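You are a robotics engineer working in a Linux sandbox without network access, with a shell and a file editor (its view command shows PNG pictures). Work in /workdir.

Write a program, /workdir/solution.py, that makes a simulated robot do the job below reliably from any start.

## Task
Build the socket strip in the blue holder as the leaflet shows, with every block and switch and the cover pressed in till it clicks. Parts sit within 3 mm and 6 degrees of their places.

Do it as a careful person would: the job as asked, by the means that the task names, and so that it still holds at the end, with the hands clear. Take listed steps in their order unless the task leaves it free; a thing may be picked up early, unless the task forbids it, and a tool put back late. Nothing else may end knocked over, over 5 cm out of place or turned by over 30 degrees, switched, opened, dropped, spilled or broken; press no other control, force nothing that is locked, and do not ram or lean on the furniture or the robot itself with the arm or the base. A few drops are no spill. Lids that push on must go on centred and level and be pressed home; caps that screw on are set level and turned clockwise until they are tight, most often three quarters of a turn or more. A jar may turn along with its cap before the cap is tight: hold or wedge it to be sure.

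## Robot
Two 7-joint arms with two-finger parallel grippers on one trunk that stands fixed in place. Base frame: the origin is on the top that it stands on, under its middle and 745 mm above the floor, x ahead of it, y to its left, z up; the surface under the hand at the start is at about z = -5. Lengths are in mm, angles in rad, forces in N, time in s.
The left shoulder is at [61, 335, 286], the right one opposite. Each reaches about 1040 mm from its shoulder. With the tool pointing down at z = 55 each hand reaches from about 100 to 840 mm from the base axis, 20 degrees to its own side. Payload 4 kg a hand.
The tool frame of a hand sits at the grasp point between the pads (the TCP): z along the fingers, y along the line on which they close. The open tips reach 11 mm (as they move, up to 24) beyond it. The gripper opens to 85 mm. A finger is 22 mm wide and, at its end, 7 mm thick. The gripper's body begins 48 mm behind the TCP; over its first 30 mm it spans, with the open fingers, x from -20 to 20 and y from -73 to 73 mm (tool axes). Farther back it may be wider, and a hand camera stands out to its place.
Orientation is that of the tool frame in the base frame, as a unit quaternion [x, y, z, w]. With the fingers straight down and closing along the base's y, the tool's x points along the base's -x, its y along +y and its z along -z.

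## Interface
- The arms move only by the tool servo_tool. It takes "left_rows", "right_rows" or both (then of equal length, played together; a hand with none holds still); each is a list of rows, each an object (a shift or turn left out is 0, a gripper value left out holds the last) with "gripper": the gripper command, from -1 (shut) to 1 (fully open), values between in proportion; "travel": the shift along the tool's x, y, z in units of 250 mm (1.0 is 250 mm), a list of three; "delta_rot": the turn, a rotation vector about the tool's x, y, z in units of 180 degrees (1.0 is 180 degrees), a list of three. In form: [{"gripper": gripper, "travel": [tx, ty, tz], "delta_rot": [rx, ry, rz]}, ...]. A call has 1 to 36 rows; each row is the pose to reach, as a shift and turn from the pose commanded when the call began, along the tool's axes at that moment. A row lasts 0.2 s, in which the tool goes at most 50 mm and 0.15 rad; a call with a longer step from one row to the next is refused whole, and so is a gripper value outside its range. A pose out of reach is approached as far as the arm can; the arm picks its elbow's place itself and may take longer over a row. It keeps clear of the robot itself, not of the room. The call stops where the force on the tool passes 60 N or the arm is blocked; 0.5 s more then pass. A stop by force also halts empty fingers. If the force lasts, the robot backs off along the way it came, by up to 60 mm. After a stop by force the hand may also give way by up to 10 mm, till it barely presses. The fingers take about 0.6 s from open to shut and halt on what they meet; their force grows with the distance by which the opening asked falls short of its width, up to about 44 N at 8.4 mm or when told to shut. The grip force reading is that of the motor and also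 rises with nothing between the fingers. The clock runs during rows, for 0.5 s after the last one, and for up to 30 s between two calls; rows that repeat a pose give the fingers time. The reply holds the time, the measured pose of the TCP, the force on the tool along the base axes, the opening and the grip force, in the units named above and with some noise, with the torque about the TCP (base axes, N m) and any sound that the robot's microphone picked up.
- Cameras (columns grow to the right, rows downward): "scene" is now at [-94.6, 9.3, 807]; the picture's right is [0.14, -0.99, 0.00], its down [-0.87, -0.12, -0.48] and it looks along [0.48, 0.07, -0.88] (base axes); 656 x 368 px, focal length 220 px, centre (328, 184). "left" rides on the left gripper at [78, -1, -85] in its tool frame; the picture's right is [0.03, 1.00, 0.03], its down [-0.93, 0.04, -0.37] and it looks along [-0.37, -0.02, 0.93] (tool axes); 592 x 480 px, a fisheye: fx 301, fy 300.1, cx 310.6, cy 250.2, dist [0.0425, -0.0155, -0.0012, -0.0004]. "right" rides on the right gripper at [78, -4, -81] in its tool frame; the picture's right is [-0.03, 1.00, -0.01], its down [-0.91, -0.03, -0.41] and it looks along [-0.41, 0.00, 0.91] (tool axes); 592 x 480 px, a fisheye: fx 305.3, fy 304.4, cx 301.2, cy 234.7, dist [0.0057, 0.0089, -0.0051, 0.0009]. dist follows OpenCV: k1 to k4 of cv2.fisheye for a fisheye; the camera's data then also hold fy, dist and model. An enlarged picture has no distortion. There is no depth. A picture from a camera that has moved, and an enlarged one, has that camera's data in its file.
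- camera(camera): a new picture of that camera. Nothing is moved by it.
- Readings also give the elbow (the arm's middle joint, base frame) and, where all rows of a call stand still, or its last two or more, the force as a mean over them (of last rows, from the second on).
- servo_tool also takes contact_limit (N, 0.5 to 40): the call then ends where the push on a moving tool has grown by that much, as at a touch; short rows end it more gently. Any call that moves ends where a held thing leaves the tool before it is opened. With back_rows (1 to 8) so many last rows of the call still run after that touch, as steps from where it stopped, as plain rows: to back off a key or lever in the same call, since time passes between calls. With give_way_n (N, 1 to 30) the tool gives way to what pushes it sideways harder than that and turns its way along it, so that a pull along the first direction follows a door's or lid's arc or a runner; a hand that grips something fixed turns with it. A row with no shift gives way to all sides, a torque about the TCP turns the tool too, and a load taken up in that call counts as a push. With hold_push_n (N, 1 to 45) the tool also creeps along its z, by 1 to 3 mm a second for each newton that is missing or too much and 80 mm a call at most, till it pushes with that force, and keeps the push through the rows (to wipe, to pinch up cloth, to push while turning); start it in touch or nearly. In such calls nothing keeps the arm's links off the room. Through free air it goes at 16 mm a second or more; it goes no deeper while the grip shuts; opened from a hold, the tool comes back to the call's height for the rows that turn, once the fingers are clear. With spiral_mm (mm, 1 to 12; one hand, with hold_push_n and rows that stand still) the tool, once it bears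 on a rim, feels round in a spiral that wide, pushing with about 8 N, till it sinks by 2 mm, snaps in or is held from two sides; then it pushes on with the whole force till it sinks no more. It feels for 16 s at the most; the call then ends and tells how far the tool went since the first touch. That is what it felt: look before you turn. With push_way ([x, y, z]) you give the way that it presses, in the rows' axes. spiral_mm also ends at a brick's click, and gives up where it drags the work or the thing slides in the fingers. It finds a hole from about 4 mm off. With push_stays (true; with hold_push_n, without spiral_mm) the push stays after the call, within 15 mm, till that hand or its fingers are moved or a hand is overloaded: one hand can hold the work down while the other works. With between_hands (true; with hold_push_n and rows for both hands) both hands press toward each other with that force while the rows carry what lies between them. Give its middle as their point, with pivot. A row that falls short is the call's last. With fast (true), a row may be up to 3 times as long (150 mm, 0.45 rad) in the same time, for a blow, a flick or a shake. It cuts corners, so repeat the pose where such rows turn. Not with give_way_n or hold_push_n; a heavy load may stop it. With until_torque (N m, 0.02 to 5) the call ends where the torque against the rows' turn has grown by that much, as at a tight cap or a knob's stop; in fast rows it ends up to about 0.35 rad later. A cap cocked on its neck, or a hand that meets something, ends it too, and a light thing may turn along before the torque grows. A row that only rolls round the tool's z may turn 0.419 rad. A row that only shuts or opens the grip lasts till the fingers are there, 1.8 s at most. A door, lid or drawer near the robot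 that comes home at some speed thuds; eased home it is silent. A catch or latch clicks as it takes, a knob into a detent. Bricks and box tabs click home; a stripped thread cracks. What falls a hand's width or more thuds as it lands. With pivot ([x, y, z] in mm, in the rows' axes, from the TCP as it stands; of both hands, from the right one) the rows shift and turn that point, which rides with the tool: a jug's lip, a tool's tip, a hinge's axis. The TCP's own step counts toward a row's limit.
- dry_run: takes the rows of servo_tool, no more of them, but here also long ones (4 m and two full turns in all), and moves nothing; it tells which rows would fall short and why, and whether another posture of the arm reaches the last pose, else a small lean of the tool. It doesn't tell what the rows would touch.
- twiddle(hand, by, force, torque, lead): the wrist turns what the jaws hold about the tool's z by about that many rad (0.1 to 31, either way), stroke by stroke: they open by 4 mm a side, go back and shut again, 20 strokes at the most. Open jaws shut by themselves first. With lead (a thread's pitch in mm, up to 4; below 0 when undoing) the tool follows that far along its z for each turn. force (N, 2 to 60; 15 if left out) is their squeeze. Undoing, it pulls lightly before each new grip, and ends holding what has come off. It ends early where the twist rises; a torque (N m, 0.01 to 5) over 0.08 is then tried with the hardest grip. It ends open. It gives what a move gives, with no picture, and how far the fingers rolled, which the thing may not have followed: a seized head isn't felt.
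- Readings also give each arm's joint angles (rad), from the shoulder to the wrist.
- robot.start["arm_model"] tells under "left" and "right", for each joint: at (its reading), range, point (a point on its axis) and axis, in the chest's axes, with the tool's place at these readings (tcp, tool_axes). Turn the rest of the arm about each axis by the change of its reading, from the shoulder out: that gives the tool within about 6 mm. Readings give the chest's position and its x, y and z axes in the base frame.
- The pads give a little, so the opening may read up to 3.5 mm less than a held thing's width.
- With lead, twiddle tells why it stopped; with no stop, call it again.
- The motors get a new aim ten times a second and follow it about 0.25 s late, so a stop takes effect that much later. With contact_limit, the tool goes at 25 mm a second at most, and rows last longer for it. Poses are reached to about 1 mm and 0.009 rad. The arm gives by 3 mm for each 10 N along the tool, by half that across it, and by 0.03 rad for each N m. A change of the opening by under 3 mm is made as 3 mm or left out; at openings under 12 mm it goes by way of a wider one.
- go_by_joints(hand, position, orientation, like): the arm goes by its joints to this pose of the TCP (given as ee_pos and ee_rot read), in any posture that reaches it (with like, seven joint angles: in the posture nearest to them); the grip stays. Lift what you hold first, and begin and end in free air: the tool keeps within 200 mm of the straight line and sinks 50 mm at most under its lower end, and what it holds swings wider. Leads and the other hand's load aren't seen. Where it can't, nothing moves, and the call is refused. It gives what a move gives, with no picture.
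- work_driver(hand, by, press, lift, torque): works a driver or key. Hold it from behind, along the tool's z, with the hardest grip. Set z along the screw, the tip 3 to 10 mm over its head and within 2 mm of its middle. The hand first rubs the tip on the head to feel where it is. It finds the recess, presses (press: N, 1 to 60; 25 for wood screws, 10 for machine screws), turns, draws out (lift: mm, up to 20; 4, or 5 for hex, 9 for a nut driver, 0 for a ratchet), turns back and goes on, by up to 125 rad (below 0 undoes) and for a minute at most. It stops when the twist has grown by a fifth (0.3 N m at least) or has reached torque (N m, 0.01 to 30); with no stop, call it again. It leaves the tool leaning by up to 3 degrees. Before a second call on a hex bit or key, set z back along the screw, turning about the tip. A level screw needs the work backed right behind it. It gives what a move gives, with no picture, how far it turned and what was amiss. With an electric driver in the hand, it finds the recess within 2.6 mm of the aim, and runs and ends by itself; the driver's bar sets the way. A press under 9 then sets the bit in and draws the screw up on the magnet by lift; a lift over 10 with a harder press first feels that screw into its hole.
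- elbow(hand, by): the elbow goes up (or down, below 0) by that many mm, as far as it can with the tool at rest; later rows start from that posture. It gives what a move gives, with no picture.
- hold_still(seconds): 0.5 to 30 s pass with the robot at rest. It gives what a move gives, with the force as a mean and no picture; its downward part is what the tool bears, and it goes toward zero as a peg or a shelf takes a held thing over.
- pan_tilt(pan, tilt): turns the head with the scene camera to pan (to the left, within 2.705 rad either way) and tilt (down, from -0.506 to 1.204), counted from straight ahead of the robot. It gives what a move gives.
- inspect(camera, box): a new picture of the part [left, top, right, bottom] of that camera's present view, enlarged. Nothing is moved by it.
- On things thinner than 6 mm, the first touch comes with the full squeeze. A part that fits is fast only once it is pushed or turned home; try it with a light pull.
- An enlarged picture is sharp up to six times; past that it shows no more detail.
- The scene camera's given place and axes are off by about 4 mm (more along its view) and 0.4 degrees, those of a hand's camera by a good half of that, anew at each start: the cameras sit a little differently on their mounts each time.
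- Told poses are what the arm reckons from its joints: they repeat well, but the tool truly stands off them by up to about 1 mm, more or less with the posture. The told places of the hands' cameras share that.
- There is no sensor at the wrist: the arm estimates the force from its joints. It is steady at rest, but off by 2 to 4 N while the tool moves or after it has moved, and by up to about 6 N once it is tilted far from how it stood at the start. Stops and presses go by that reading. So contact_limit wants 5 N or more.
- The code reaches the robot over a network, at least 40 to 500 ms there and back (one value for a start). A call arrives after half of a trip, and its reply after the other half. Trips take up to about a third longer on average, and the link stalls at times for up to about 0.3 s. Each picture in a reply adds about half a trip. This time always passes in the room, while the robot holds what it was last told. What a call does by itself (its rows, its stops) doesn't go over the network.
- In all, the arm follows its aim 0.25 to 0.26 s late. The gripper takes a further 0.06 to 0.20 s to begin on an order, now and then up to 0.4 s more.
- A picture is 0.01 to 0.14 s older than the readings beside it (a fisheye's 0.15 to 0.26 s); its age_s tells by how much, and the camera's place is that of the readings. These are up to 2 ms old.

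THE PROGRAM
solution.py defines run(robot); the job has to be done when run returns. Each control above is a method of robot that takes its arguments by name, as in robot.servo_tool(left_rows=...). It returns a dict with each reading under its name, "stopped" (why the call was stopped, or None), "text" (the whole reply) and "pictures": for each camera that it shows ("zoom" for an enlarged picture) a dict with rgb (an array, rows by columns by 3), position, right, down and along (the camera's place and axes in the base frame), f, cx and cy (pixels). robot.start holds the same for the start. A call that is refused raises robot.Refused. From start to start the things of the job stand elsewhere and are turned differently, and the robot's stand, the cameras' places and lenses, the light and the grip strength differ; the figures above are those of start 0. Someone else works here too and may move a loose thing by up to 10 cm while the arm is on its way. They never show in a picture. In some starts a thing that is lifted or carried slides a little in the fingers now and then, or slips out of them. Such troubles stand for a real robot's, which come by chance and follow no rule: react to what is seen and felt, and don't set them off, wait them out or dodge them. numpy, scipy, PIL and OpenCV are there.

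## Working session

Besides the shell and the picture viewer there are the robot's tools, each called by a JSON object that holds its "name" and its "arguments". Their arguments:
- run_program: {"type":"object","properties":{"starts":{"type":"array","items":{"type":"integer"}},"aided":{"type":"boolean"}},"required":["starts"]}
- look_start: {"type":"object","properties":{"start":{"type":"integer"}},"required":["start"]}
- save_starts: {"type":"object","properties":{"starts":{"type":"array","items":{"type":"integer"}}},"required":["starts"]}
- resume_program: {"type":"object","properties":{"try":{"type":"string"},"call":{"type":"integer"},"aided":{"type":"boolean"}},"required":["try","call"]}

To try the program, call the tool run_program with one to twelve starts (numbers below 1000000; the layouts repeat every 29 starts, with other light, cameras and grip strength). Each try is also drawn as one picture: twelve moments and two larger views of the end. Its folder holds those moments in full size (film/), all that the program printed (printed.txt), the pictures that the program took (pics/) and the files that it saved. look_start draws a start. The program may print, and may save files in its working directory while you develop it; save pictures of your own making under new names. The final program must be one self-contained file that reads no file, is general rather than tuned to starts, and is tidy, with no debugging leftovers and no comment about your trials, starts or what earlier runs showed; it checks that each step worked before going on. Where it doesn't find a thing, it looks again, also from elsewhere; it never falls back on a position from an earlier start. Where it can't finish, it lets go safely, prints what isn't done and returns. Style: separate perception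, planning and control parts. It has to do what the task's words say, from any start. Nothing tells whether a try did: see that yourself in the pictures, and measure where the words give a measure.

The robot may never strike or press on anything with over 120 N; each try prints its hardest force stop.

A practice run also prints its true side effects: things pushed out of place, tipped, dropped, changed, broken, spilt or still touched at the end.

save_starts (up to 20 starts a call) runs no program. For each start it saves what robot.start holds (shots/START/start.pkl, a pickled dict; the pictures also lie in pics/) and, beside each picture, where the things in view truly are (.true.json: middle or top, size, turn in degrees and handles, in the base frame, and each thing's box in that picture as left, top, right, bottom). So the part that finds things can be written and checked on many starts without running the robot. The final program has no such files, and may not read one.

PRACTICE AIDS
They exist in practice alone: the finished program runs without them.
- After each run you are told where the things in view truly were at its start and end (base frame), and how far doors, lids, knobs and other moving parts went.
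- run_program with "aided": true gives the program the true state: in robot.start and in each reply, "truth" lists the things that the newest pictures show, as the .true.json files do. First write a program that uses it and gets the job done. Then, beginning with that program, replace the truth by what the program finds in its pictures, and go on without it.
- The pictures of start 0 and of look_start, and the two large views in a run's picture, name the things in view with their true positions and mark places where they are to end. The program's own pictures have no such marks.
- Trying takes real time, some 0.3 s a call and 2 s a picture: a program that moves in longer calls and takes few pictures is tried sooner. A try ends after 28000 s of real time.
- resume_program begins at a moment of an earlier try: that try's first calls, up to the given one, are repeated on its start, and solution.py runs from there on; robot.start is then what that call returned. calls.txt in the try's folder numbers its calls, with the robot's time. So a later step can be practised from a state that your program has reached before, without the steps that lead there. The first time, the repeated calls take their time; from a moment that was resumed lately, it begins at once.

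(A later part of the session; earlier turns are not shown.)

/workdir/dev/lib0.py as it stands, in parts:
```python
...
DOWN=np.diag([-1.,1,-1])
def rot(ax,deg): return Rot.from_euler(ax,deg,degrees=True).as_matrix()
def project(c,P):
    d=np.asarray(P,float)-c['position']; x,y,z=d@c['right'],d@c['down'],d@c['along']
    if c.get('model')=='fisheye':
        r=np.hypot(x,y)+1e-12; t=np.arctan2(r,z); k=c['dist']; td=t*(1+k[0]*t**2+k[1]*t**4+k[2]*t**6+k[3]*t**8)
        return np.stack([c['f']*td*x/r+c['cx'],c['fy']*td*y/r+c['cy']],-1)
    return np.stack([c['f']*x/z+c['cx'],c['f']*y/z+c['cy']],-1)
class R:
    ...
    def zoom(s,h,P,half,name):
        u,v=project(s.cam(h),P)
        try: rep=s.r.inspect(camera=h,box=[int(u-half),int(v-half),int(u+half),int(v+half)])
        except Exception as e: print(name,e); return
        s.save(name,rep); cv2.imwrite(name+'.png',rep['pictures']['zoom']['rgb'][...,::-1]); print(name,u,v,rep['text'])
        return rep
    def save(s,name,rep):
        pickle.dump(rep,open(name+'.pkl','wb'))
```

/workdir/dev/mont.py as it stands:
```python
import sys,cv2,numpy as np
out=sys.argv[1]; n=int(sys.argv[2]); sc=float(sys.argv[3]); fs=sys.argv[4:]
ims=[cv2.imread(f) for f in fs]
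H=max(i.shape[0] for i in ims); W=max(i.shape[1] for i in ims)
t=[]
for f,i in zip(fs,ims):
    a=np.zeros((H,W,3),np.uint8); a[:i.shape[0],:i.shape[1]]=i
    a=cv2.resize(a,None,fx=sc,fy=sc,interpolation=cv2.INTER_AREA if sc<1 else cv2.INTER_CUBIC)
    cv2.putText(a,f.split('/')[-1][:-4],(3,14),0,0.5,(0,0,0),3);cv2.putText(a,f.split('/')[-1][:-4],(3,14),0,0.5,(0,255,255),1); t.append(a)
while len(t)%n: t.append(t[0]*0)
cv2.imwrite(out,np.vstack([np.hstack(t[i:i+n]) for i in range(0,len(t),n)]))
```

```bash
cd /workdir; d=runs/006_start0; grep -v "times;" $d/printed.txt | cut -c1-700 | head -48; python3 dev/mont.py /tmp/m.png 3 1 $d/top[03].png $d/rail0.png $d/far?.png $d/near0.png $d/railn?.png $d/covern0.png;  python3 dev/mont.py /tmp/m2.png 3 0.8 $d/grip?.png
```

```text
right [349.8, -150.1, 250.3] None [1.5, 0.6, 0.3] 85.2
left [338.9, 244.4, 132.4] None [0.6, 0.4, 0.3] 85.2
[339.3 244.9 132.6] [0.881, 0.435, 0.838, 2.129, -0.41, 0.935, -2.925]
left [339.6, 335.9, 133.0] None [1.4, -0.3, 1.5] 85.2
[339.3 334.9 132.6] [0.637, 0.428, 0.873, 2.152, -0.363, 0.923, -2.67]
left [340.0, 424.6, 132.6] None [0.4, 1.0, 0.0] 85.2
[339.3 424.9 132.6] [0.379, 0.456, 0.888, 2.121, -0.346, 0.913, -2.419]
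left [338.6, 524.7, 132.6] None [-0.3, -0.1, -0.1] 85.2
[339.3 524.9 132.6] [0.086, 0.532, 0.874, 2.0, -0.354, 0.946, -2.168]
left [397.5, 244.8, 71.7] None [0.3, 1.1, -0.4] 85.2
[397.9 244.9  73.5] [0.511, 1.068, 0.677, 1.429, -0.487, 1.662, -2.838]
left [397.6, 525.5, 74.4] None [0.0, 1.2, 0.7] 85.2
[397.9 524.9  73.5] [0.031, 1.126, 0.766, 1.318, -0.255, 1.585, -2.431]
left [279.0, 509.4, 139.2] None [0.2, 0.2, -0.4] 85.2
[261.9 507.1 147.3] [0.709, 0.279, 1.466, 2.529, -0.473, 0.335, -2.918]
left [279.6, 506.1, 139.0] None [0.3, 0.8, 0.5] 85.2
[261.9 227.1 147.3] [0.714, 0.253, 1.431, 2.531, -0.368, 0.319, -3.047]
near1 -10 is not a number from 0 to 592
railn1 -31 is not a number from 0 to 592
covern1 -106 is not a number from 0 to 592
left [315.2, 260.7, 146.8] None [0.2, 1.7, 0.9] 85.2
right [346.6, -135.8, 229.7] None [0.9, 0.8, 0.6] 85.2
left [315.0, 261.1, 146.7] None [0.3, 1.6, 1.0] 85.2
85.2 [315.0, 261.1, 146.7]
grip0 697 is not a number from 0 to 592
left [314.4, 259.8, 146.8] None [0.2, 1.4, -0.3] 42.8
42.8 [314.4, 259.8, 146.8]
grip1 697 is not a number from 0 to 592
left [314.4, 259.9, 146.8] None [0.9, 1.1, -0.3] 22.8
22.8 [314.4, 259.9, 146.8]
grip2 697 is not a number from 0 to 592
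left [314.4, 259.0, 146.7] None [0.1, 0.8, -0.3] 0.0
0.0 [314.4, 258.9, 146.8]
grip3 697 is not a number from 0 to 592
left [313.2, 260.1, 146.6] None [-0.1, 0.2, 0.1] 0.0
grip4 748 is not a number from 0 to 592
grip5 621 is not a number from 0 to 592
{'stopped': None, 'text': 'left hand would fall short: row 1, 2 (row 1: the arm would meet the other arm; short by 50.0 mm and 0.0 rad; no clear posture reaches the last pose from here)', 'left hand would fall short': 'row 1, 2 (row 1: the arm would meet the other arm; short by 50.0 mm and 0.0 rad; no clear posture reaches the last pose from here)', 'truth': [{'name': 'brass contact rail', 'centre': [342.0, 380.0, 8.0], 'size': [244.0, 2.0, 19.0], 'yaw': -92.0, 'tilt': 0, 'foot_top_z': [-2.0, 17.0]}, {'name': 'brass contact rail', 'centre': [374.0, 379.0, 8.0], 'size': [244.0, 2.0, 19.0], 'yaw': -92.0, 'tilt': 0, 'foot_top_z': [-2.0, 17.0]}, {'name': 'mains connector', 'centre': [399.0, 567.
{'stopped': None, 'text': 'every row is in reach', 'every row is in reach': '', 'truth': [{'name': 'brass contact rail', 'centre': [342.0, 380.0, 8.0], 'size': [244.0, 2.0, 19.0], 'yaw': -92.0, 'tilt': 0, 'foot_top_z': [-2.0, 17.0]}, {'name': 'brass contact rail', 'centre': [374.0, 379.0, 8.0], 'size': [244.0, 2.0, 19.0], 'yaw': -92.0, 'tilt': 0, 'foot_top_z': [-2.0, 17.0]}, {'name': 'mains connector', 'centre': [399.0, 567.0, 5.0], 'size': [21.0, 28.0, 32.0], 'yaw': -165.0, 'tilt': 90, 'foot_top_z': [-5.0, 15.0]}, {'name': 'fuse carrier', 'centre': [393.0, 150.0, 0.0], 'size': [11.0, 26.0, 32.0], 'yaw': -99.0, 'tilt': 90, 'foot_top_z': [-5.0, 6.0]}, {'name': 'overload breaker', 'centre': [4
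{'stopped': None, 'text': 'time: 35.2\nleft_ee_pos: [313.2, 260.1, 146.6]\nleft_ee_rot: [-0.634, 0.772, 0.025, 0.035]\nleft_wrist_force: [-0.1, 0.1, 0.2]\nleft_mean force: [-0.14, 0.16, 0.15]\nleft_wrist_torque: [0.11, 0.25, -0.05]\nleft_width: 0.0\nleft_gripper_force: 34.8\nleft_joint angles: [1.077, 1.546, 2.428, 2.328, -0.901, 2.047, -3.058]\nleft_elbow: [274.2, -33.1, 292.1]\nright_ee_pos: [346.8, -135.6, 229.6]\nright_ee_rot: [-0.105, 0.989, 0.074, 0.073]\nright_wrist_force: [0.8, 0.7, 0.5]\nright_mean force: [0.79, 0.72, 0.48]\nright_wrist_torque: [0.07, 0.11, -0.02]\nright_width: 85.2\nright_gripper_force: 0.1\nright_joint angles: [0.438, 0.059, -0.091, 2.096, -0.098, 0.794, 2.887]\nr
[ WARN:0@0.005] global loadsave.cpp:275 findDecoder imread_('runs/006_start0/grip?.png'): can't open/read file: check file path/integrity
Traceback (most recent call last):
  File "/workdir/dev/mont.py", line 4, in <module>
    H=max(i.shape[0] for i in ims); W=max(i.shape[1] for i in ims)
  File "/workdir/dev/mont.py", line 4, in <genexpr>
    H=max(i.shape[0] for i in ims); W=max(i.shape[1] for i in ims)
          ^^^^^^^
AttributeError: 'NoneType' object has no attribute 'shape'
```

View /tmp/m.png

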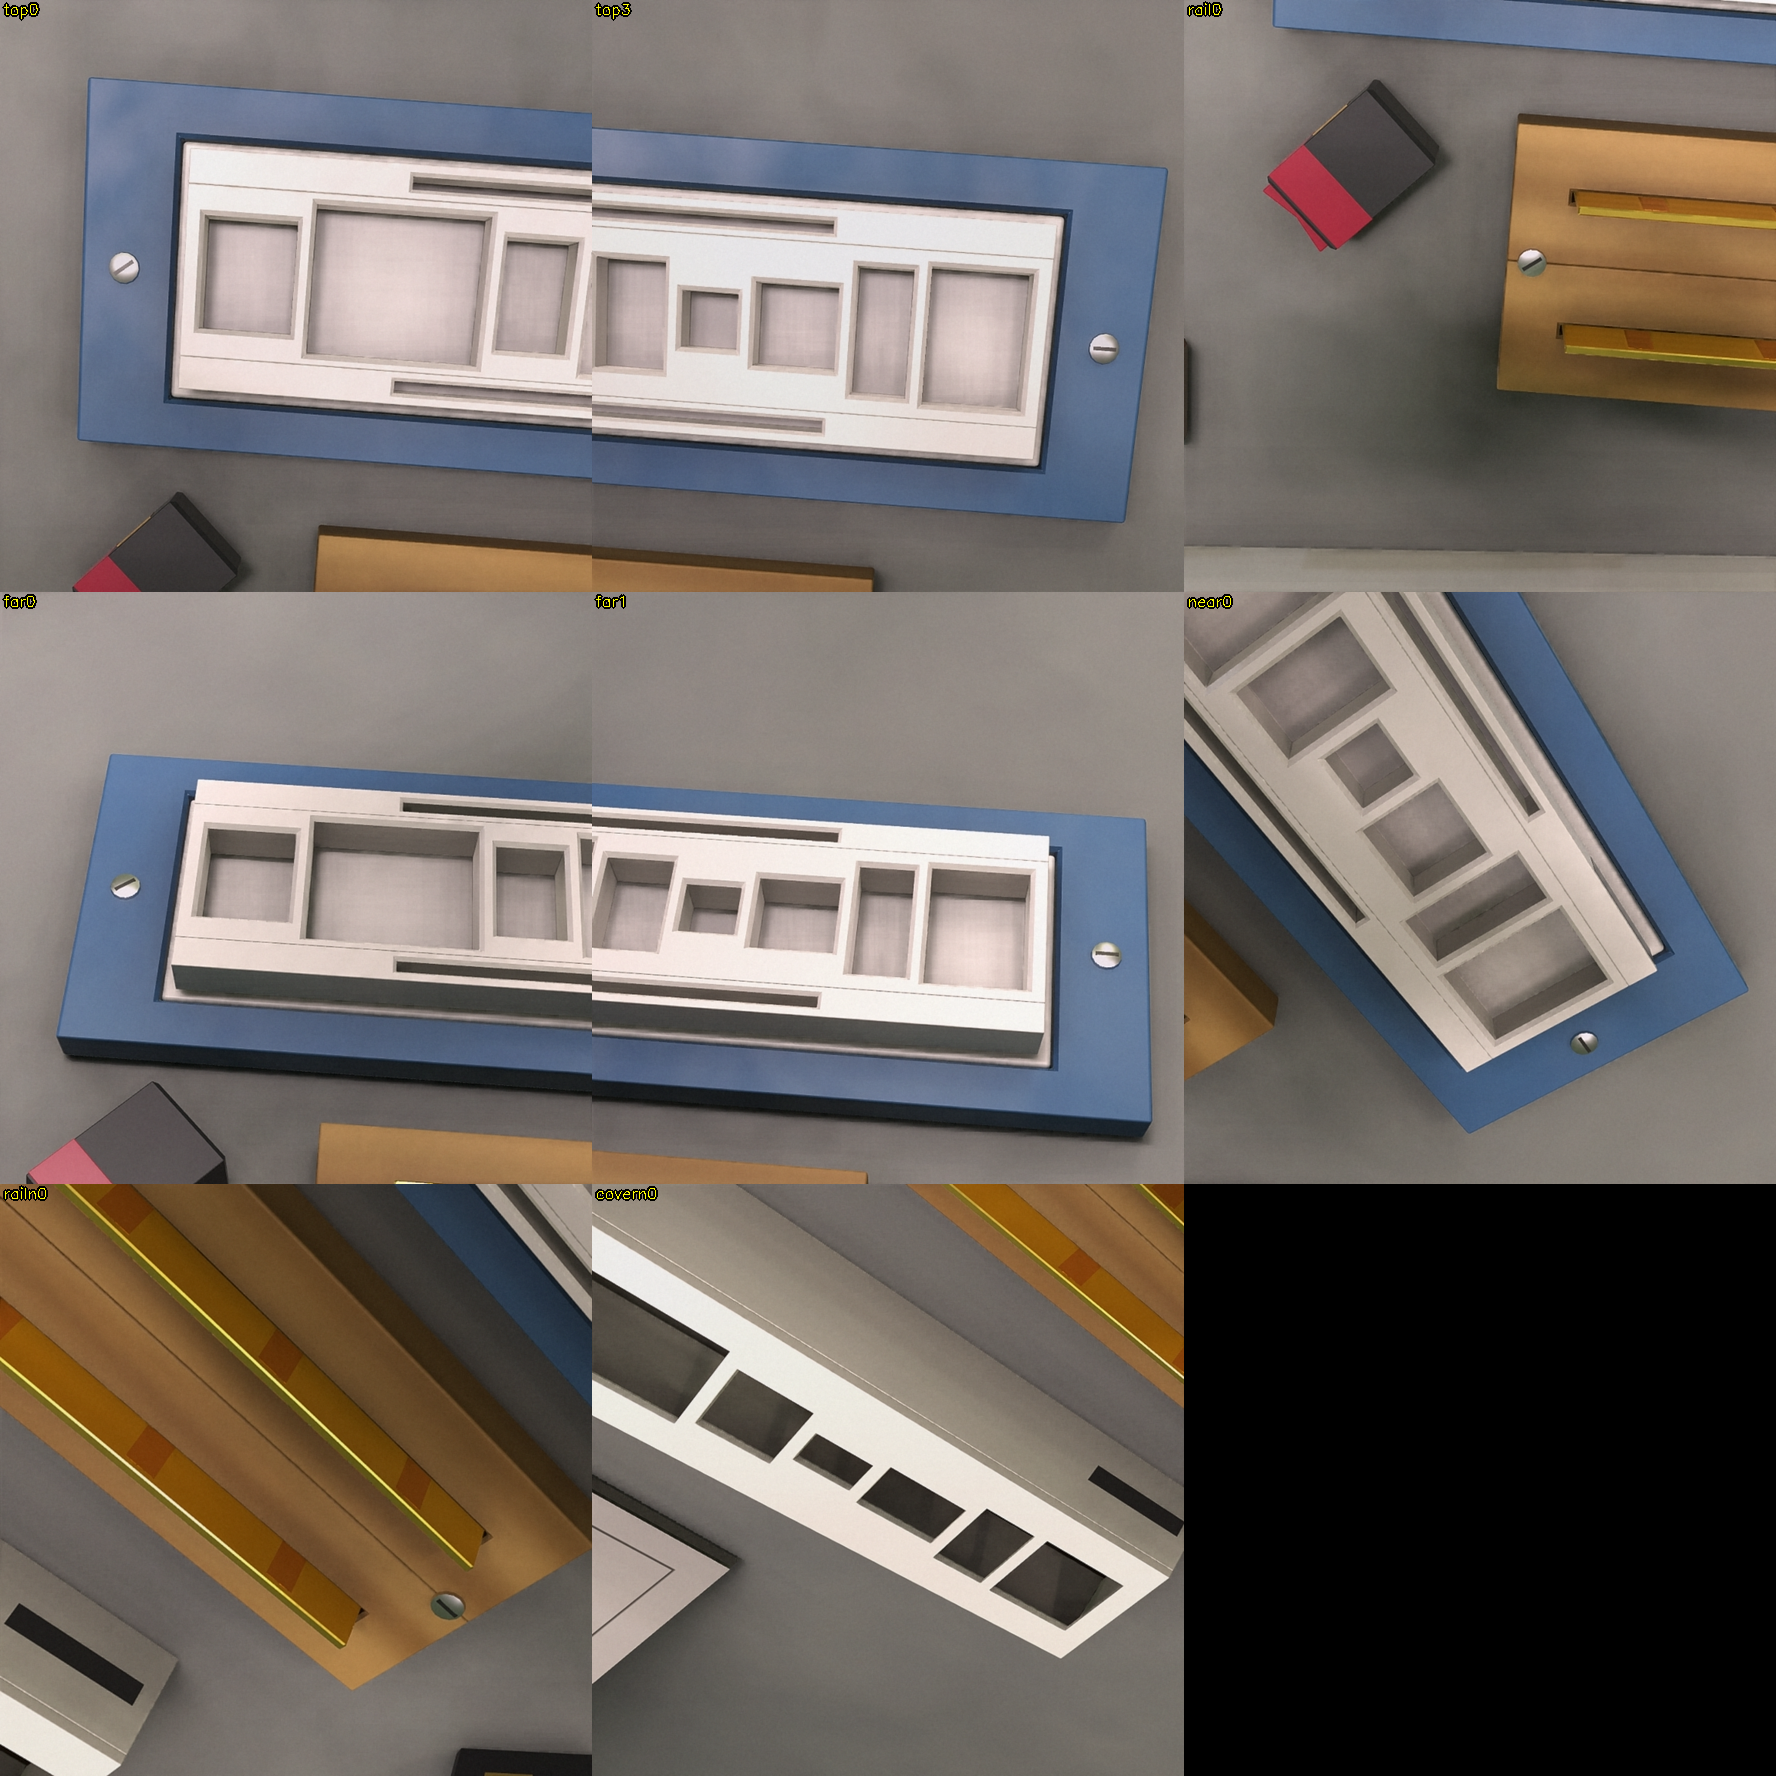

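View /tmp/m2.png

```text
The path /tmp/m2.png does not exist. Please provide a valid path.
```

```bash
cd /workdir; cat > /tmp/k.py <<'E'
import pickle,numpy as np
from scipy.spatial.transform import Rotation as Rot
np.set_printoptions(precision=3,suppress=True,linewidth=150)
for s in (0,1):
  d=pickle.load(open(f'shots/{s}/start.pkl','rb'))
  for h in('left','right'):
    m=d['arm_model'][h]; at=np.array(m['at']); P=np.array(m['point']); A=np.array(m['axis'])
    def fk(q):
        R=np.eye(3); t=np.zeros(3); ps=[];ax=[]
        for i in range(7):
            ps.append(R@P[i]+t); ax.append(R@A[i])
            r=Rot.from_rotvec(A[i]/np.linalg.norm(A[i])*(q[i]-at[i])).as_matrix()
            t=t+R@(P[i]-r@P[i]); R=R@r
        return R@m['tcp']+t+d['chest position'],R@np.array(m['tool_axes']).T,np.array(ps)+d['chest position'],np.array(ax)
    p,R,ps,ax=fk(np.zeros(7)); print(h,p);print(R);print(np.hstack([ps,ax]))
    if s==0 and h=='left':
        for q in([0.881, 0.435, 0.838, 2.129, -0.41, 0.935, -2.925],[0.031, 1.126, 0.766, 1.318, -0.255, 1.585, -2.431],[1.077, 1.546, 2.428, 2.328, -0.901, 2.047, -3.058]): print(fk(q)[0])
E
python3 /tmp/k.py
```

```text
left [  60.041  328.653 1330.495]
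[[-1. -0. -0.]
 [ 0. -1. -0.]
 [-0. -0.  1.]]
[[  60.     330.1    157.6      0.       0.      -1.   ]
 [  59.975  335.437  285.9     -0.       1.       0.   ]
 [  60.056  341.828  496.295   -0.       0.       1.   ]
 [  60.081  335.534  706.739   -0.       1.       0.   ]
 [  60.136  329.103  915.074   -0.       0.       1.   ]
 [  60.13   328.956 1020.995   -0.       1.       0.   ]
 [  60.085  328.727 1188.395   -0.      -0.       1.   ]]
[338.81  244.798 132.481]
[397.812 525.791  74.557]
[313.376 259.908 146.837]
right [  59.986 -328.564 1330.56 ]
[[-1. -0. -0.]
 [ 0. -1. -0.]
 [-0. -0.  1.]]
[[  60.    -329.9    157.6      0.       0.       1.   ]
 [  60.061 -335.281  285.9      0.       1.       0.   ]
 [  59.974 -341.631  496.247   -0.       0.      -1.   ]
 [  59.947 -335.27   706.675    0.       1.       0.   ]
 [  59.928 -328.925  915.13     0.      -0.      -1.   ]
 [  59.967 -328.778 1021.06     0.       1.       0.   ]
 [  59.991 -328.549 1188.56     0.       0.      -1.   ]]
left [  59.952  328.49  1330.444]
[[-1.  0.  0.]
 [-0. -1. -0.]
 [ 0. -0.  1.]]
[[  60.     329.9    157.4      0.       0.      -1.   ]
 [  59.972  335.237  285.7     -0.       1.       0.   ]
 [  59.938  341.635  496.163   -0.       0.       1.   ]
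 [  59.908  335.247  706.521   -0.       1.      -0.   ]
 [  59.923  328.889  915.032   -0.      -0.       1.   ]
 [  59.919  328.706 1020.943   -0.       1.       0.   ]
 [  59.93   328.542 1188.343    0.      -0.       1.   ]]
right [  59.999 -328.759 1330.347]
[[-1.  0.  0.]
 [-0. -1. -0.]
 [ 0. -0.  1.]]
[[  60.    -330.1    157.4      0.       0.       1.   ]
 [  60.028 -335.476  285.7     -0.       1.       0.   ]
 [  59.96  -341.834  496.074   -0.       0.      -1.   ]
 [  59.996 -335.46   706.442   -0.       1.       0.   ]
 [  59.959 -329.098  914.855   -0.       0.      -1.   ]
 [  59.942 -328.923 1020.847   -0.       1.       0.   ]
 [  60.007 -328.784 1188.347   -0.       0.      -1.   ]]
```

```bash
cd /workdir; cat >> dev/lib0.py <<'E'
def posture(h,p,Rm):
    sg=1 if h=='left' else -1
    w=np.array(p)-309.5*Rm[:,2]-[60,330*sg,285.8]; d=np.linalg.norm(w); a,b=420.8,314.3
    az=np.arctan2(w[1],w[0]); q4=np.arccos(np.clip((d*d-a*a-b*b)/(2*a*b),-1,1))
    q2=np.arccos(w[2]/d)-np.arctan2(b*np.sin(q4),a+b*np.cos(q4))
    M=(Rot.from_euler('ZY',[az,q2+q4]).as_matrix()).T@Rm@np.diag([-1,-1,1])
    q5,q6,q7=Rot.from_matrix(M).as_euler('ZYZ')
    return [-sg*az,q2,0,q4,sg*q5,q6,sg*q7]
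def go(r,h,p,Rm):
    q=posture(h,p,Rm); t=r.last['time']
    try: r.last=r.r.go_by_joints(hand=h,position=[float(x) for x in p],orientation=[float(x) for x in Rot.from_matrix(Rm).as_quat()],like=[float(x) for x in q])
    except r.r.Refused as e: print('REFUSED',e,np.round(q,2)); return
    print('go',h,np.round(p,1),r.last[h+'_ee_pos'],np.round(q,2),r.last[h+'_joint angles'],round(r.last['time']-t,1),r.last['stopped'])
def look(r,h,P,dist,yaw,tilt,roll=0):
    Rm=rot('z',yaw)@rot('x',roll)@rot('y',tilt)@DOWN
    c=r.mount[h]
    d=rot('y',12)@c['along']
    go(r,h,np.array(P)-Rm@(c['position']+d*dist),Rm)
E
cat dev/lib0.py > solution.py; cat >> solution.py <<'E'
def run(robot):
    r=R(robot)
    go(r,'right',[350,-200,250],rot('z',90)@DOWN)
    for i,y in enumerate((520,420,330,240)):
        look(r,'left',[275,y,10],220,180,-10); r.zoom('left',[275,y,10],80,f'top{i}')
    for i,y in enumerate((200,280,360,440)):
        look(r,'left',[460,y,25],220,90 if y>330 else -90,10); r.zoom('left',[460,y,25],80,f'cover{i}')
    P=[399,567,5]
    look(r,'left',P,200,90,-20); r.zoom('left',P,50,'mains0')
    look(r,'left',P,200,-90,-20); r.zoom('left',P,50,'mains1')
    P=[485,-109,0]
    look(r,'right',P,200,0,-20); r.zoom('right',P,40,'lamp0')
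    look(r,'right',P,200,90,-20); r.zoom('right',P,40,'lamp1')
    go(r,'left',[330,150,150],rot('z',-90)@DOWN)
    go(r,'right',[330,-80,130],rot('z',90)@rot('y',-70)@DOWN)
    for k,g in enumerate((1,0,-0.45,-1)):
        r.last=robot.servo_tool(left_rows=[dict(gripper=g)]); print(r.last['left_width'],r.last['left_ee_pos'],r.last['time'])
        r.zoom('right',[330,150,190],80,f'grip{k}'); r.save(f'gripl{k}',r.last)
    go(r,'left',[330,150,150],rot('z',180)@DOWN); r.last=robot.hold_still(seconds=1)
    r.zoom('right',[350,150,220],110,f'grip4'); r.save(f'gripl4',r.last)
    r.zoom('right',[330,150,150],40,f'grip5'); r.save(f'gripl5',r.last)
    r.save('closed',robot.camera(camera='left'))
    r.save('rr',robot.camera(camera='right'))
    print(r.last['left_ee_pos'])
    for d in (40,-40,0.3,0.3,0.3,-0.3,-0.3,-0.3,0,0):
        r.last=robot.servo_tool(left_rows=[dict(travel=[d/250,0,0])]); print(d,r.last['left_ee_pos'],r.last['left_ee_rot'])
E
```

```text
(no output)
```

{"name": "run_program", "arguments": {"starts": [0]}}

```text
start 0: the program ran to its end; ended at 111 s after 51 calls; force stops 0; side effects: none; picture: runs/007_start0/film.png
truly, at the start (base frame, mm): brass contact rail middle [342.0, 380.0, 8.0], turned -92.0 degrees; brass contact rail middle [374.0, 379.0, 8.0], turned -92.0 degrees; mains connector middle [399.0, 567.0, 5.0], turned -165.0 degrees; fuse carrier middle [393.0, 150.0, 0.0], turned -99.0 degrees; overload breaker middle [470.0, 101.0, 3.0], turned -153.0 degrees; pilot lamp middle [485.0, -109.0, 0.0], turned -103.0 degrees; red rocker switch middle [334.0, 207.0, 2.0], turned -47.0 degrees; outlet block middle [68.0, 111.0, 11.0], turned -10.0 degrees; yellow rocker switch middle [379.0, -64.0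, 2.0], turned -51.0 degrees; outlet block middle [148.0, -165.0, 11.0], turned -98.0 degrees; green rocker switch middle [400.0, -137.0, 2.0], turned 53.0 degrees; outlet block middle [133.0, 141.0, 11.0], turned -52.0 degrees; blue rocker switch middle [465.0, 8.0, 2.0], turned 140.0 degrees; outlet block middle [225.0, -19.0, 11.0], turned -11.0 degrees; charger block middle [222.0, 77.0, 4.0], turned 39.0 degrees; socket strip cover middle [460.0, 321.0, 10.0], turned -88.0 degrees
truly, at the end (base frame, mm): brass contact rail middle [342.0, 380.0, 8.0], turned -92.0 degrees; brass contact rail middle [374.0, 379.0, 8.0], turned -92.0 degrees; mains connector middle [399.0, 567.0, 5.0], turned -165.0 degrees; fuse carrier middle [393.0, 150.0, 0.0], turned -99.0 degrees; overload breaker middle [470.0, 101.0, 3.0], turned -153.0 degrees; pilot lamp middle [485.0, -109.0, 0.0], turned -103.0 degrees; red rocker switch middle [334.0, 207.0, 2.0], turned -47.0 degrees; outlet block middle [68.0, 111.0, 11.0], turned -10.0 degrees; yellow rocker switch middle [379.0, -64.0, 2.0], turned -51.0 degrees; outlet block middle [148.0, -165.0, 11.0], turned -98.0 degrees; green rocker switch middle [400.0, -137.0, 2.0], turned 53.0 degrees; outlet block middle [133.0, 141.0, 11.0], turned -52.0 degrees; blue rocker switch middle [465.0, 8.0, 2.0], turned 140.0 degrees; outlet block middle [225.0, -19.0, 11.0], turned -11.0 degrees; charger block middle [222.0, 77.0, 4.0], turned 39.0 degrees; socket strip cover middle [460.0, 321.0, 10.0], turned -88.0 degrees
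None
mains0 312.7278764765035 187.38809996921276 5.57 times; it has an f, cx and cy of its own
go left [403.5 562.8 125.9] [403.2, 563.1, 125.6] [-0.78  0.63  0.    1.67 -0.28  1.11 -0.64] [-0.768, 0.628, 0.021, 1.672, -0.288, 1.11, -0.623] 6.8 None
mains1 313.32616881046835 187.88672405443018 5.56 times; it has an f, cx and cy of its own
go right [ 477.7 -105.   119.8] [477.5, -105.3, 119.6] [0.63 0.48 0.   2.01 0.52 0.42 2.07] [0.579, 0.478, -0.058, 2.007, 0.572, 0.431, 2.014] 12.4 None
lamp0 299.64409730081417 171.31851081512684 6.97 times; it has an f, cx and cy of its own
go right [ 481.  -116.3  119.8] [481.1, -115.9, 119.6] [ 0.25  0.56  0.    1.84 -0.53  0.72 -1.43] [0.258, 0.557, 0.016, 1.847, -0.539, 0.721, -1.408] 10.8 None
lamp1 299.9729907542065 170.46971629803272 6.96 times; it has an f, cx and cy of its own
go left [330 150 150] [330.0, 149.7, 150.4] [ 0.59  0.27  0.    2.13  0.    0.74 -2.16] [0.581, 0.269, -0.009, 2.129, 0.01, 0.742, -2.168] 5.2 None
go right [330 -80 130] [329.9, -80.0, 129.8] [-0.15  0.91  0.    2.42 -1.49  1.2   0.2 ] [-0.162, 0.904, -0.014, 2.419, -1.484, 1.185, 0.192] 5.4 None
85.2 [330.2, 149.8, 150.2] 93.2
grip0 305.89821325921184 306.1209693923404 3.31 times; it has an f, cx and cy of its own
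42.8 [330.2, 149.8, 150.2] 94.5
grip1 305.89821325921184 306.1209693923404 3.31 times; it has an f, cx and cy of its own
22.8 [330.2, 149.8, 150.2] 95.6
grip2 305.89821325921184 306.1209693923404 3.31 times; it has an f, cx and cy of its own
0.0 [330.2, 149.8, 150.2] 96.7
grip3 305.89821325921184 306.1209693923404 3.31 times; it has an f, cx and cy of its own
go left [330 150 150] [330.0, 149.8, 149.7] [ 0.59  0.27  0.    2.13  0.    0.74 -0.59] [0.571, 0.272, -0.021, 2.129, 0.014, 0.74, -0.606] 5.3 None
grip4 289.27103053850146 331.0058232323717 2.15 times; it has an f, cx and cy of its own
grip5 304.8771450443085 271.68037122277906 7.19 times; it has an f, cx and cy of its own
[330.0, 149.8, 149.7]
40 [370.5, 150.1, 149.8] [1.0, 0.003, 0.0, -0.002]
-40 [329.9, 150.2, 149.7] [1.0, 0.002, 0.003, -0.002]
0.3 [330.0, 150.1, 149.9] [1.0, 0.002, 0.001, -0.002]
0.3 [330.0, 150.1, 149.8] [1.0, 0.002, 0.001, -0.002]
0.3 [330.9, 150.6, 149.7] [1.0, 0.003, 0.001, -0.002]
-0.3 [330.8, 150.6, 149.7] [1.0, 0.002, 0.001, -0.002]
-0.3 [329.8, 150.3, 149.6] [1.0, 0.002, 0.001, -0.002]
-0.3 [329.9, 150.3, 149.7] [1.0, 0.002, 0.001, -0.002]
0 [329.9, 150.4, 149.7] [1.0, 0.002, 0.001, -0.002]
0 [329.9, 150.3, 149.7] [1.0, 0.002, 0.001, -0.002]
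```

```bash
cd /workdir; d=runs/007_start0; grep -v "times;" $d/printed.txt | cut -c1-200 | head -11; python3 dev/mont.py /tmp/m.png 4 0.75 $d/mains?.png $d/lamp?.png $d/grip?.png $d/cover0.png $d/pics/04*_left.png
```

```text
go right [ 350 -200  250] [350.1, -200.3, 249.9] [ 0.42  0.09  0.    1.96 -0.    1.09 -1.99] [0.51, 0.089, 0.101, 1.963, -0.009, 1.086, -1.972] 12.8 None
go left [256.5 515.1 147.1] [256.4, 515.5, 147.3] [-0.64  0.26  0.    2.18  0.14  0.85  0.54] [-0.606, 0.258, 0.044, 2.183, 0.127, 0.841, 0.553] 9.4 None
go left [256.5 415.1 147.1] [256.1, 414.7, 147.2] [-0.33  0.17  0.    2.31  0.08  0.83  0.27] [-0.318, 0.169, 0.01, 2.314, 0.08, 0.824, 0.267] 1.6 None
go left [256.5 325.1 147.1] [256.6, 324.7, 146.9] [ 0.02  0.14  0.    2.35 -0.    0.82 -0.02] [-0.005, 0.145, -0.03, 2.349, 0.007, 0.822, -0.031] 1.7 None
go left [256.5 235.1 147.1] [256.7, 235.2, 147.0] [ 0.36  0.18  0.    2.3  -0.08  0.83 -0.3 ] [0.337, 0.18, -0.03, 2.3, -0.072, 0.826, -0.316] 1.7 None
go left [464.9 135.7 147.6] [464.8, 135.5, 147.4] [ 0.55  0.56  0.    1.66  0.17  1.02 -2.22] [0.579, 0.562, 0.049, 1.655, 0.147, 1.023, -2.192] 6.3 None
go left [464.9 215.7 147.6] [464.9, 216.0, 147.7] [ 0.39  0.49  0.    1.78  0.2   0.94 -2.09] [0.412, 0.492, 0.033, 1.784, 0.18, 0.941, -2.068] 1.3 None
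go left [455.1 424.3 147.6] [454.9, 424.3, 147.0] [-0.36  0.46  0.    1.84 -0.21  0.91  2.06] [-0.389, 0.463, -0.037, 1.843, -0.188, 0.902, 2.046] 12.6 None
go left [455.1 504.3 147.6] [454.8, 504.1, 147.1] [-0.52  0.53  0.    1.72 -0.18  0.99  2.2 ] [-0.543, 0.525, -0.021, 1.728, -0.171, 0.981, 2.194] 1.4 None
go left [394.5 571.2 125.9] [395.0, 571.2, 126.0] [-0.38  0.43  0.    2.08  0.61  0.59  1.45] [-0.394, 0.428, -0.012, 2.072, 0.607, 0.6, 1.457] 3.1 None
go left [403.5 562.8 125.9] [403.2, 563.1, 125.6] [-0.78  0.63  0.    1.67 -0.28  1.11 -0.64] [-0.768, 0.628, 0.021, 1.672, -0.288, 1.11, -0.623] 6.8 None
[ WARN:0@0.078] global loadsave.cpp:275 findDecoder imread_('runs/007_start0/pics/04*_left.png'): can't open/read file: check file path/integrity
Traceback (most recent call last):
  File "/workdir/dev/mont.py", line 4, in <module>
    H=max(i.shape[0] for i in ims); W=max(i.shape[1] for i in ims)
  File "/workdir/dev/mont.py", line 4, in <genexpr>
    H=max(i.shape[0] for i in ims); W=max(i.shape[1] for i in ims)
          ^^^^^^^
AttributeError: 'NoneType' object has no attribute 'shape'
```

View /tmp/m.png

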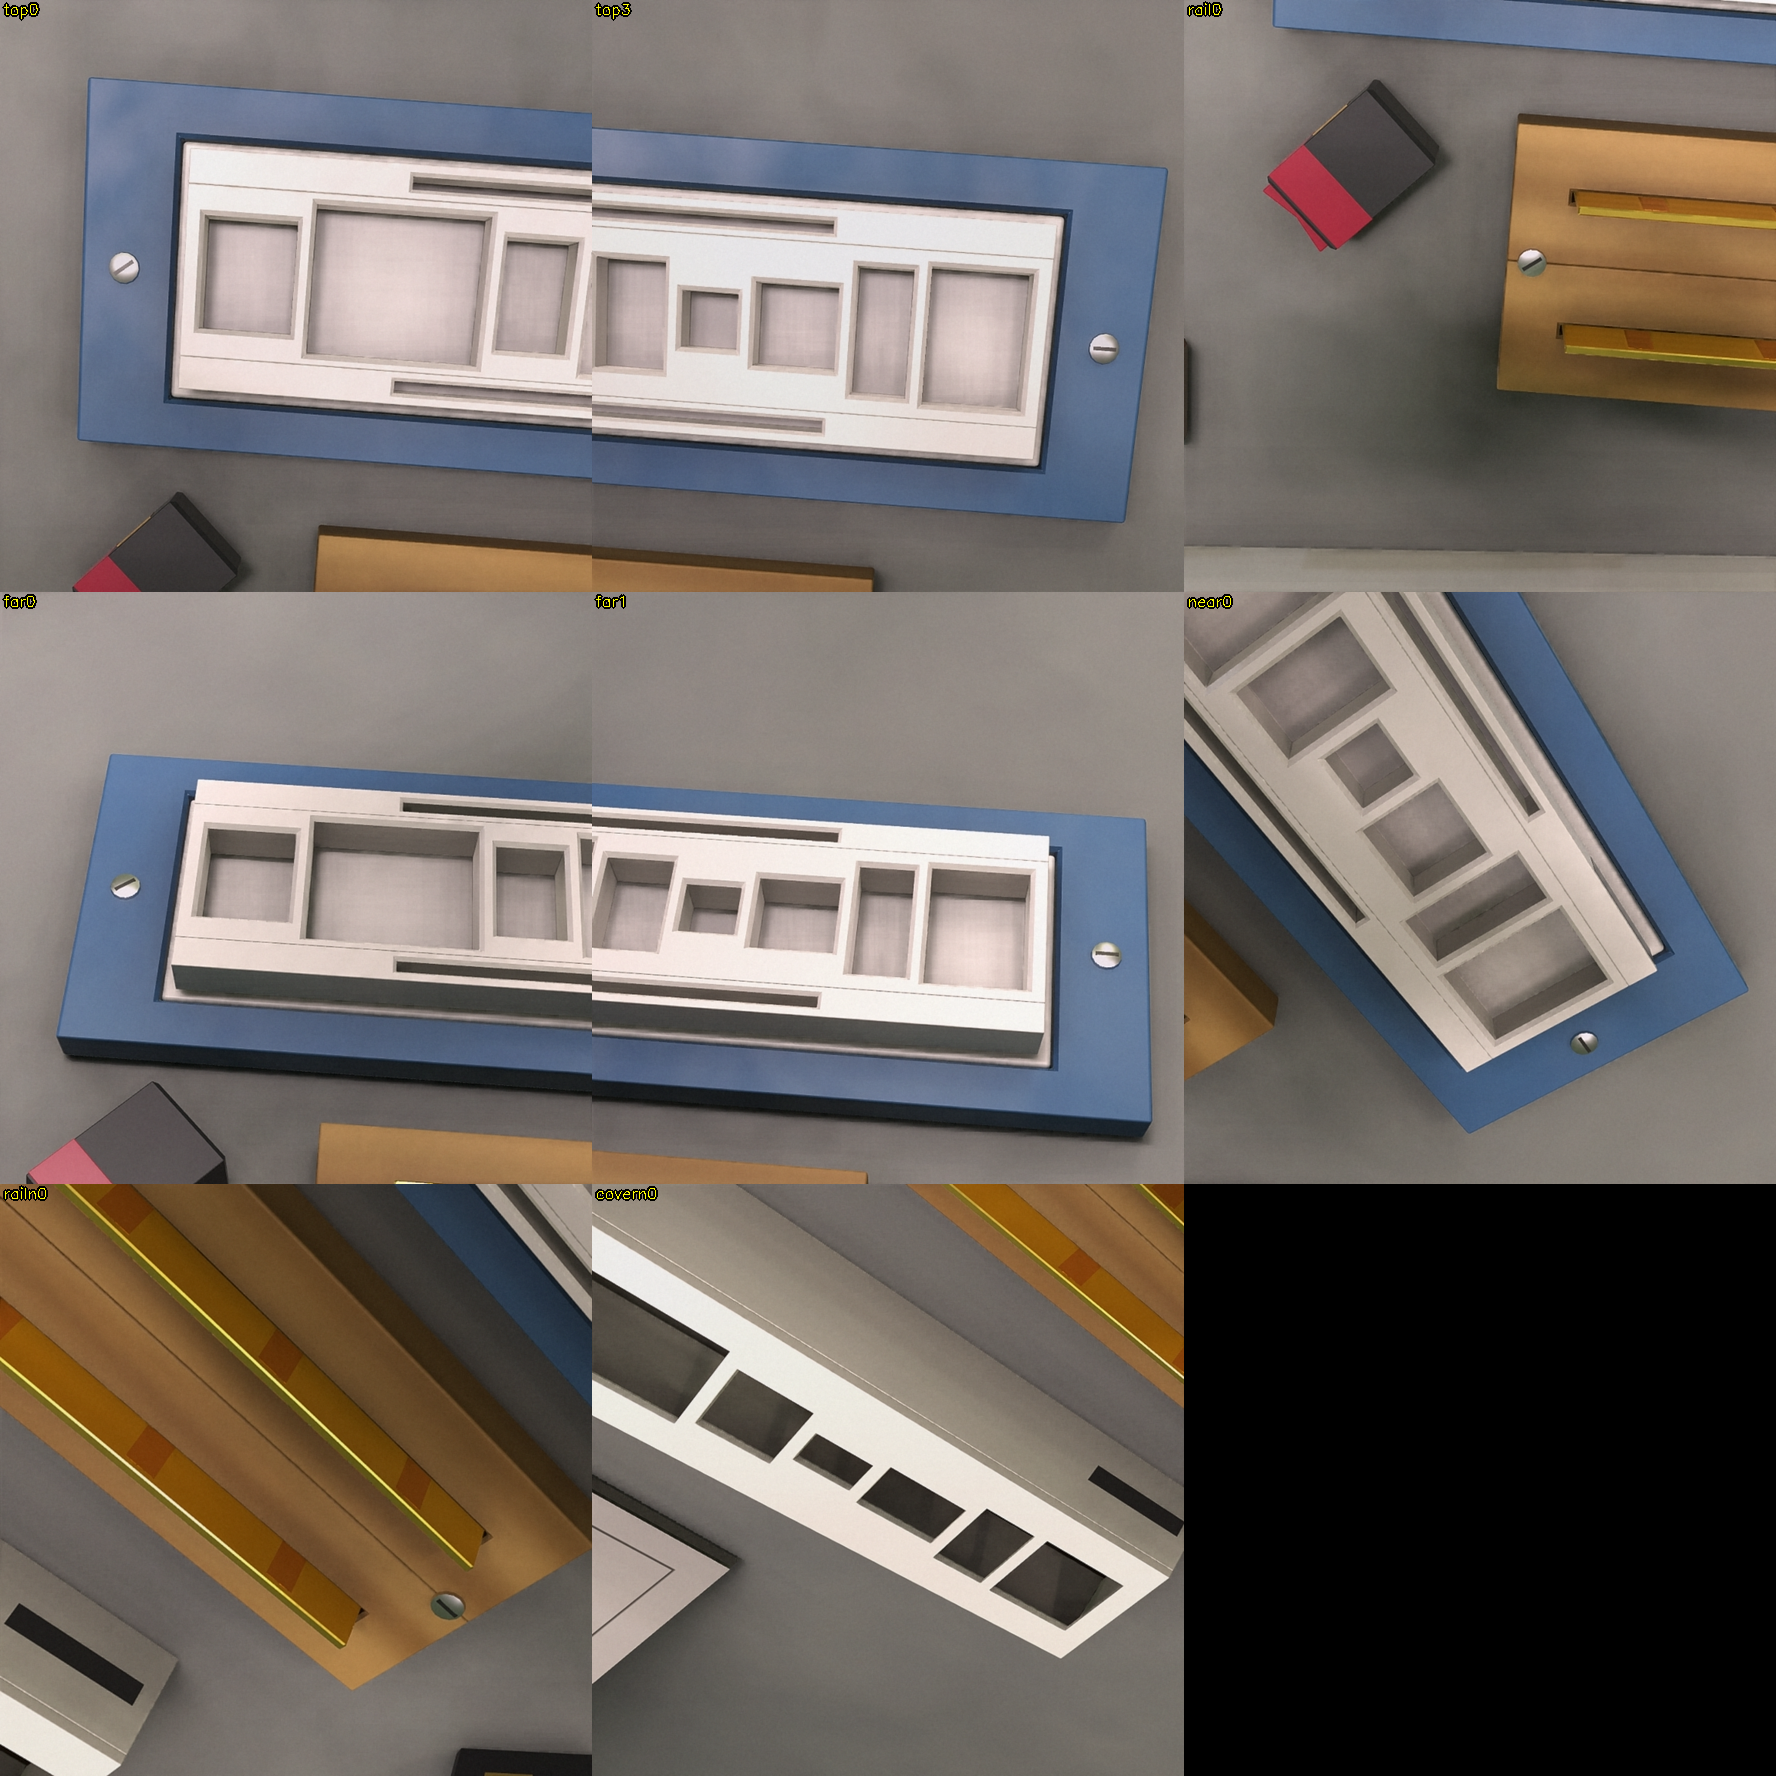

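```bash
cd /workdir; rm /tmp/m.png; d=runs/007_start0; python3 dev/mont.py /tmp/m.png 4 0.75 $d/mains?.png $d/lamp?.png $d/grip?.png $d/cover0.png $(ls $d/pics/*_left.png | tail -1)
```

```text
(no output)
```

View /tmp/m.png

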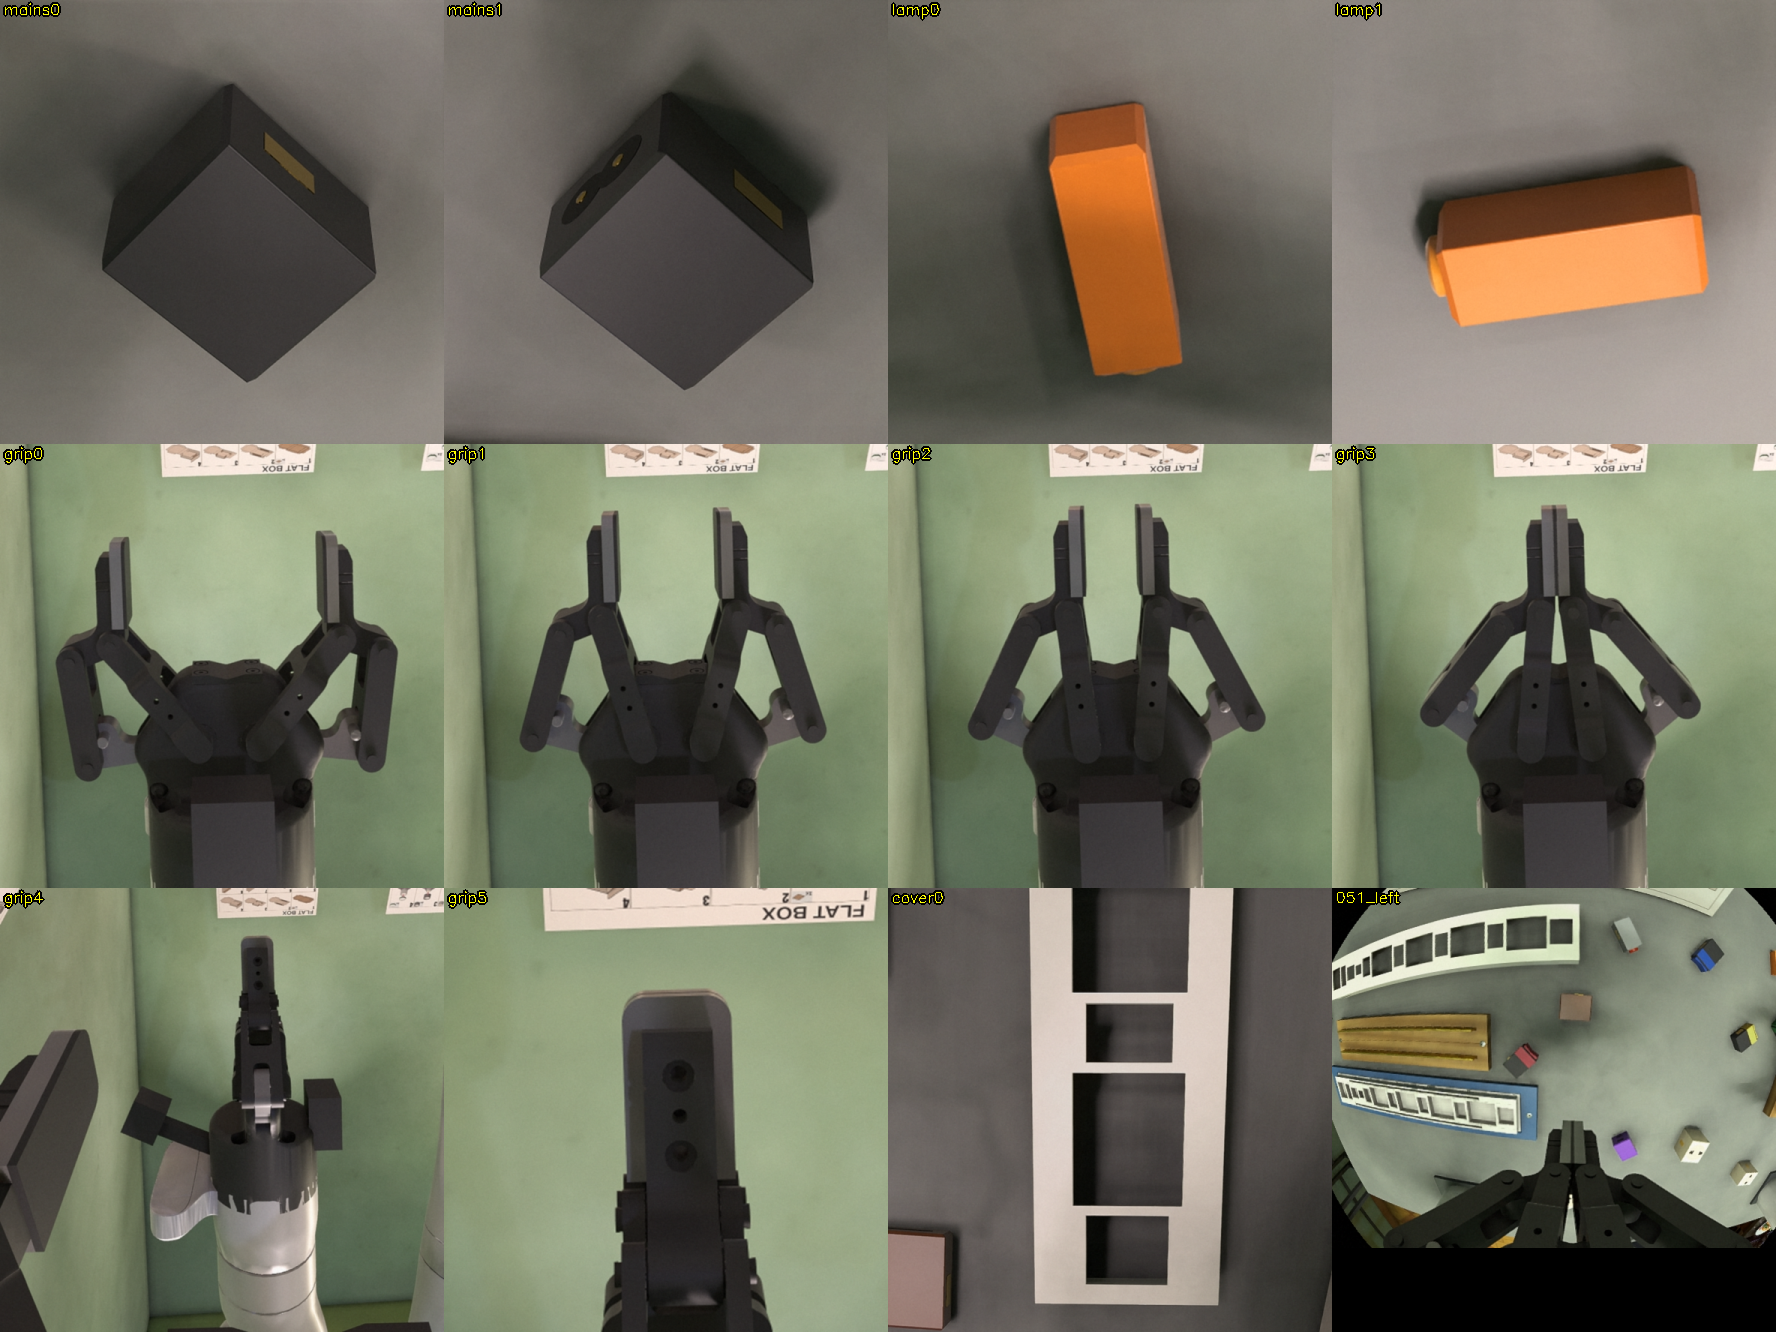

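```bash
cd /workdir; cat > /tmp/o.py <<'E'
import sys; sys.path.insert(0,'dev')
from lib0 import *
def L(f): return pickle.load(open(f,'rb'))['pictures']['zoom']
def ortho(c,o,yaw,xr,yr,k):
    u,v=np.meshgrid(np.arange(*xr,1/k),np.arange(*yr,1/k))
    P=np.stack([u,v,0*u],-1)@rot('z',yaw).T+o
    uv=project(c,P).astype(np.float32)
    return cv2.remap(c['rgb'],uv[...,0],uv[...,1],cv2.INTER_LINEAR)
def strip(fs,o,yaw):
    out=None
    for f in fs:
        a=ortho(L(f),o,yaw,(-200,200),(-45,45),4.5)
        out=a if out is None else np.where(out.sum(2,keepdims=True)>0,out,a)
    out=out.copy()
    for x in range(-200,200,10):
        X=int((x+200)*4.5); cv2.line(out,(X,0),(X,12),(255,255,0)); 
        if x%20==0: cv2.putText(out,str(x),(X-10,25),0,0.4,(255,255,0))
    return out
a=strip([f'runs/006_start0/top{i}.pkl' for i in range(4)],[272,375,12],-91.6)
b=strip([f'runs/007_start0/top{i}.pkl' for i in range(4)],[272,375,12],-91.6)
c=strip([f'runs/007_start0/cover{i}.pkl' for i in range(4)],[460,321,26],-88)
cv2.imwrite('/tmp/m.png',np.vstack([a,b,c])[...,::-1])
E
python3 /tmp/o.py
```

```text
(no output)
```

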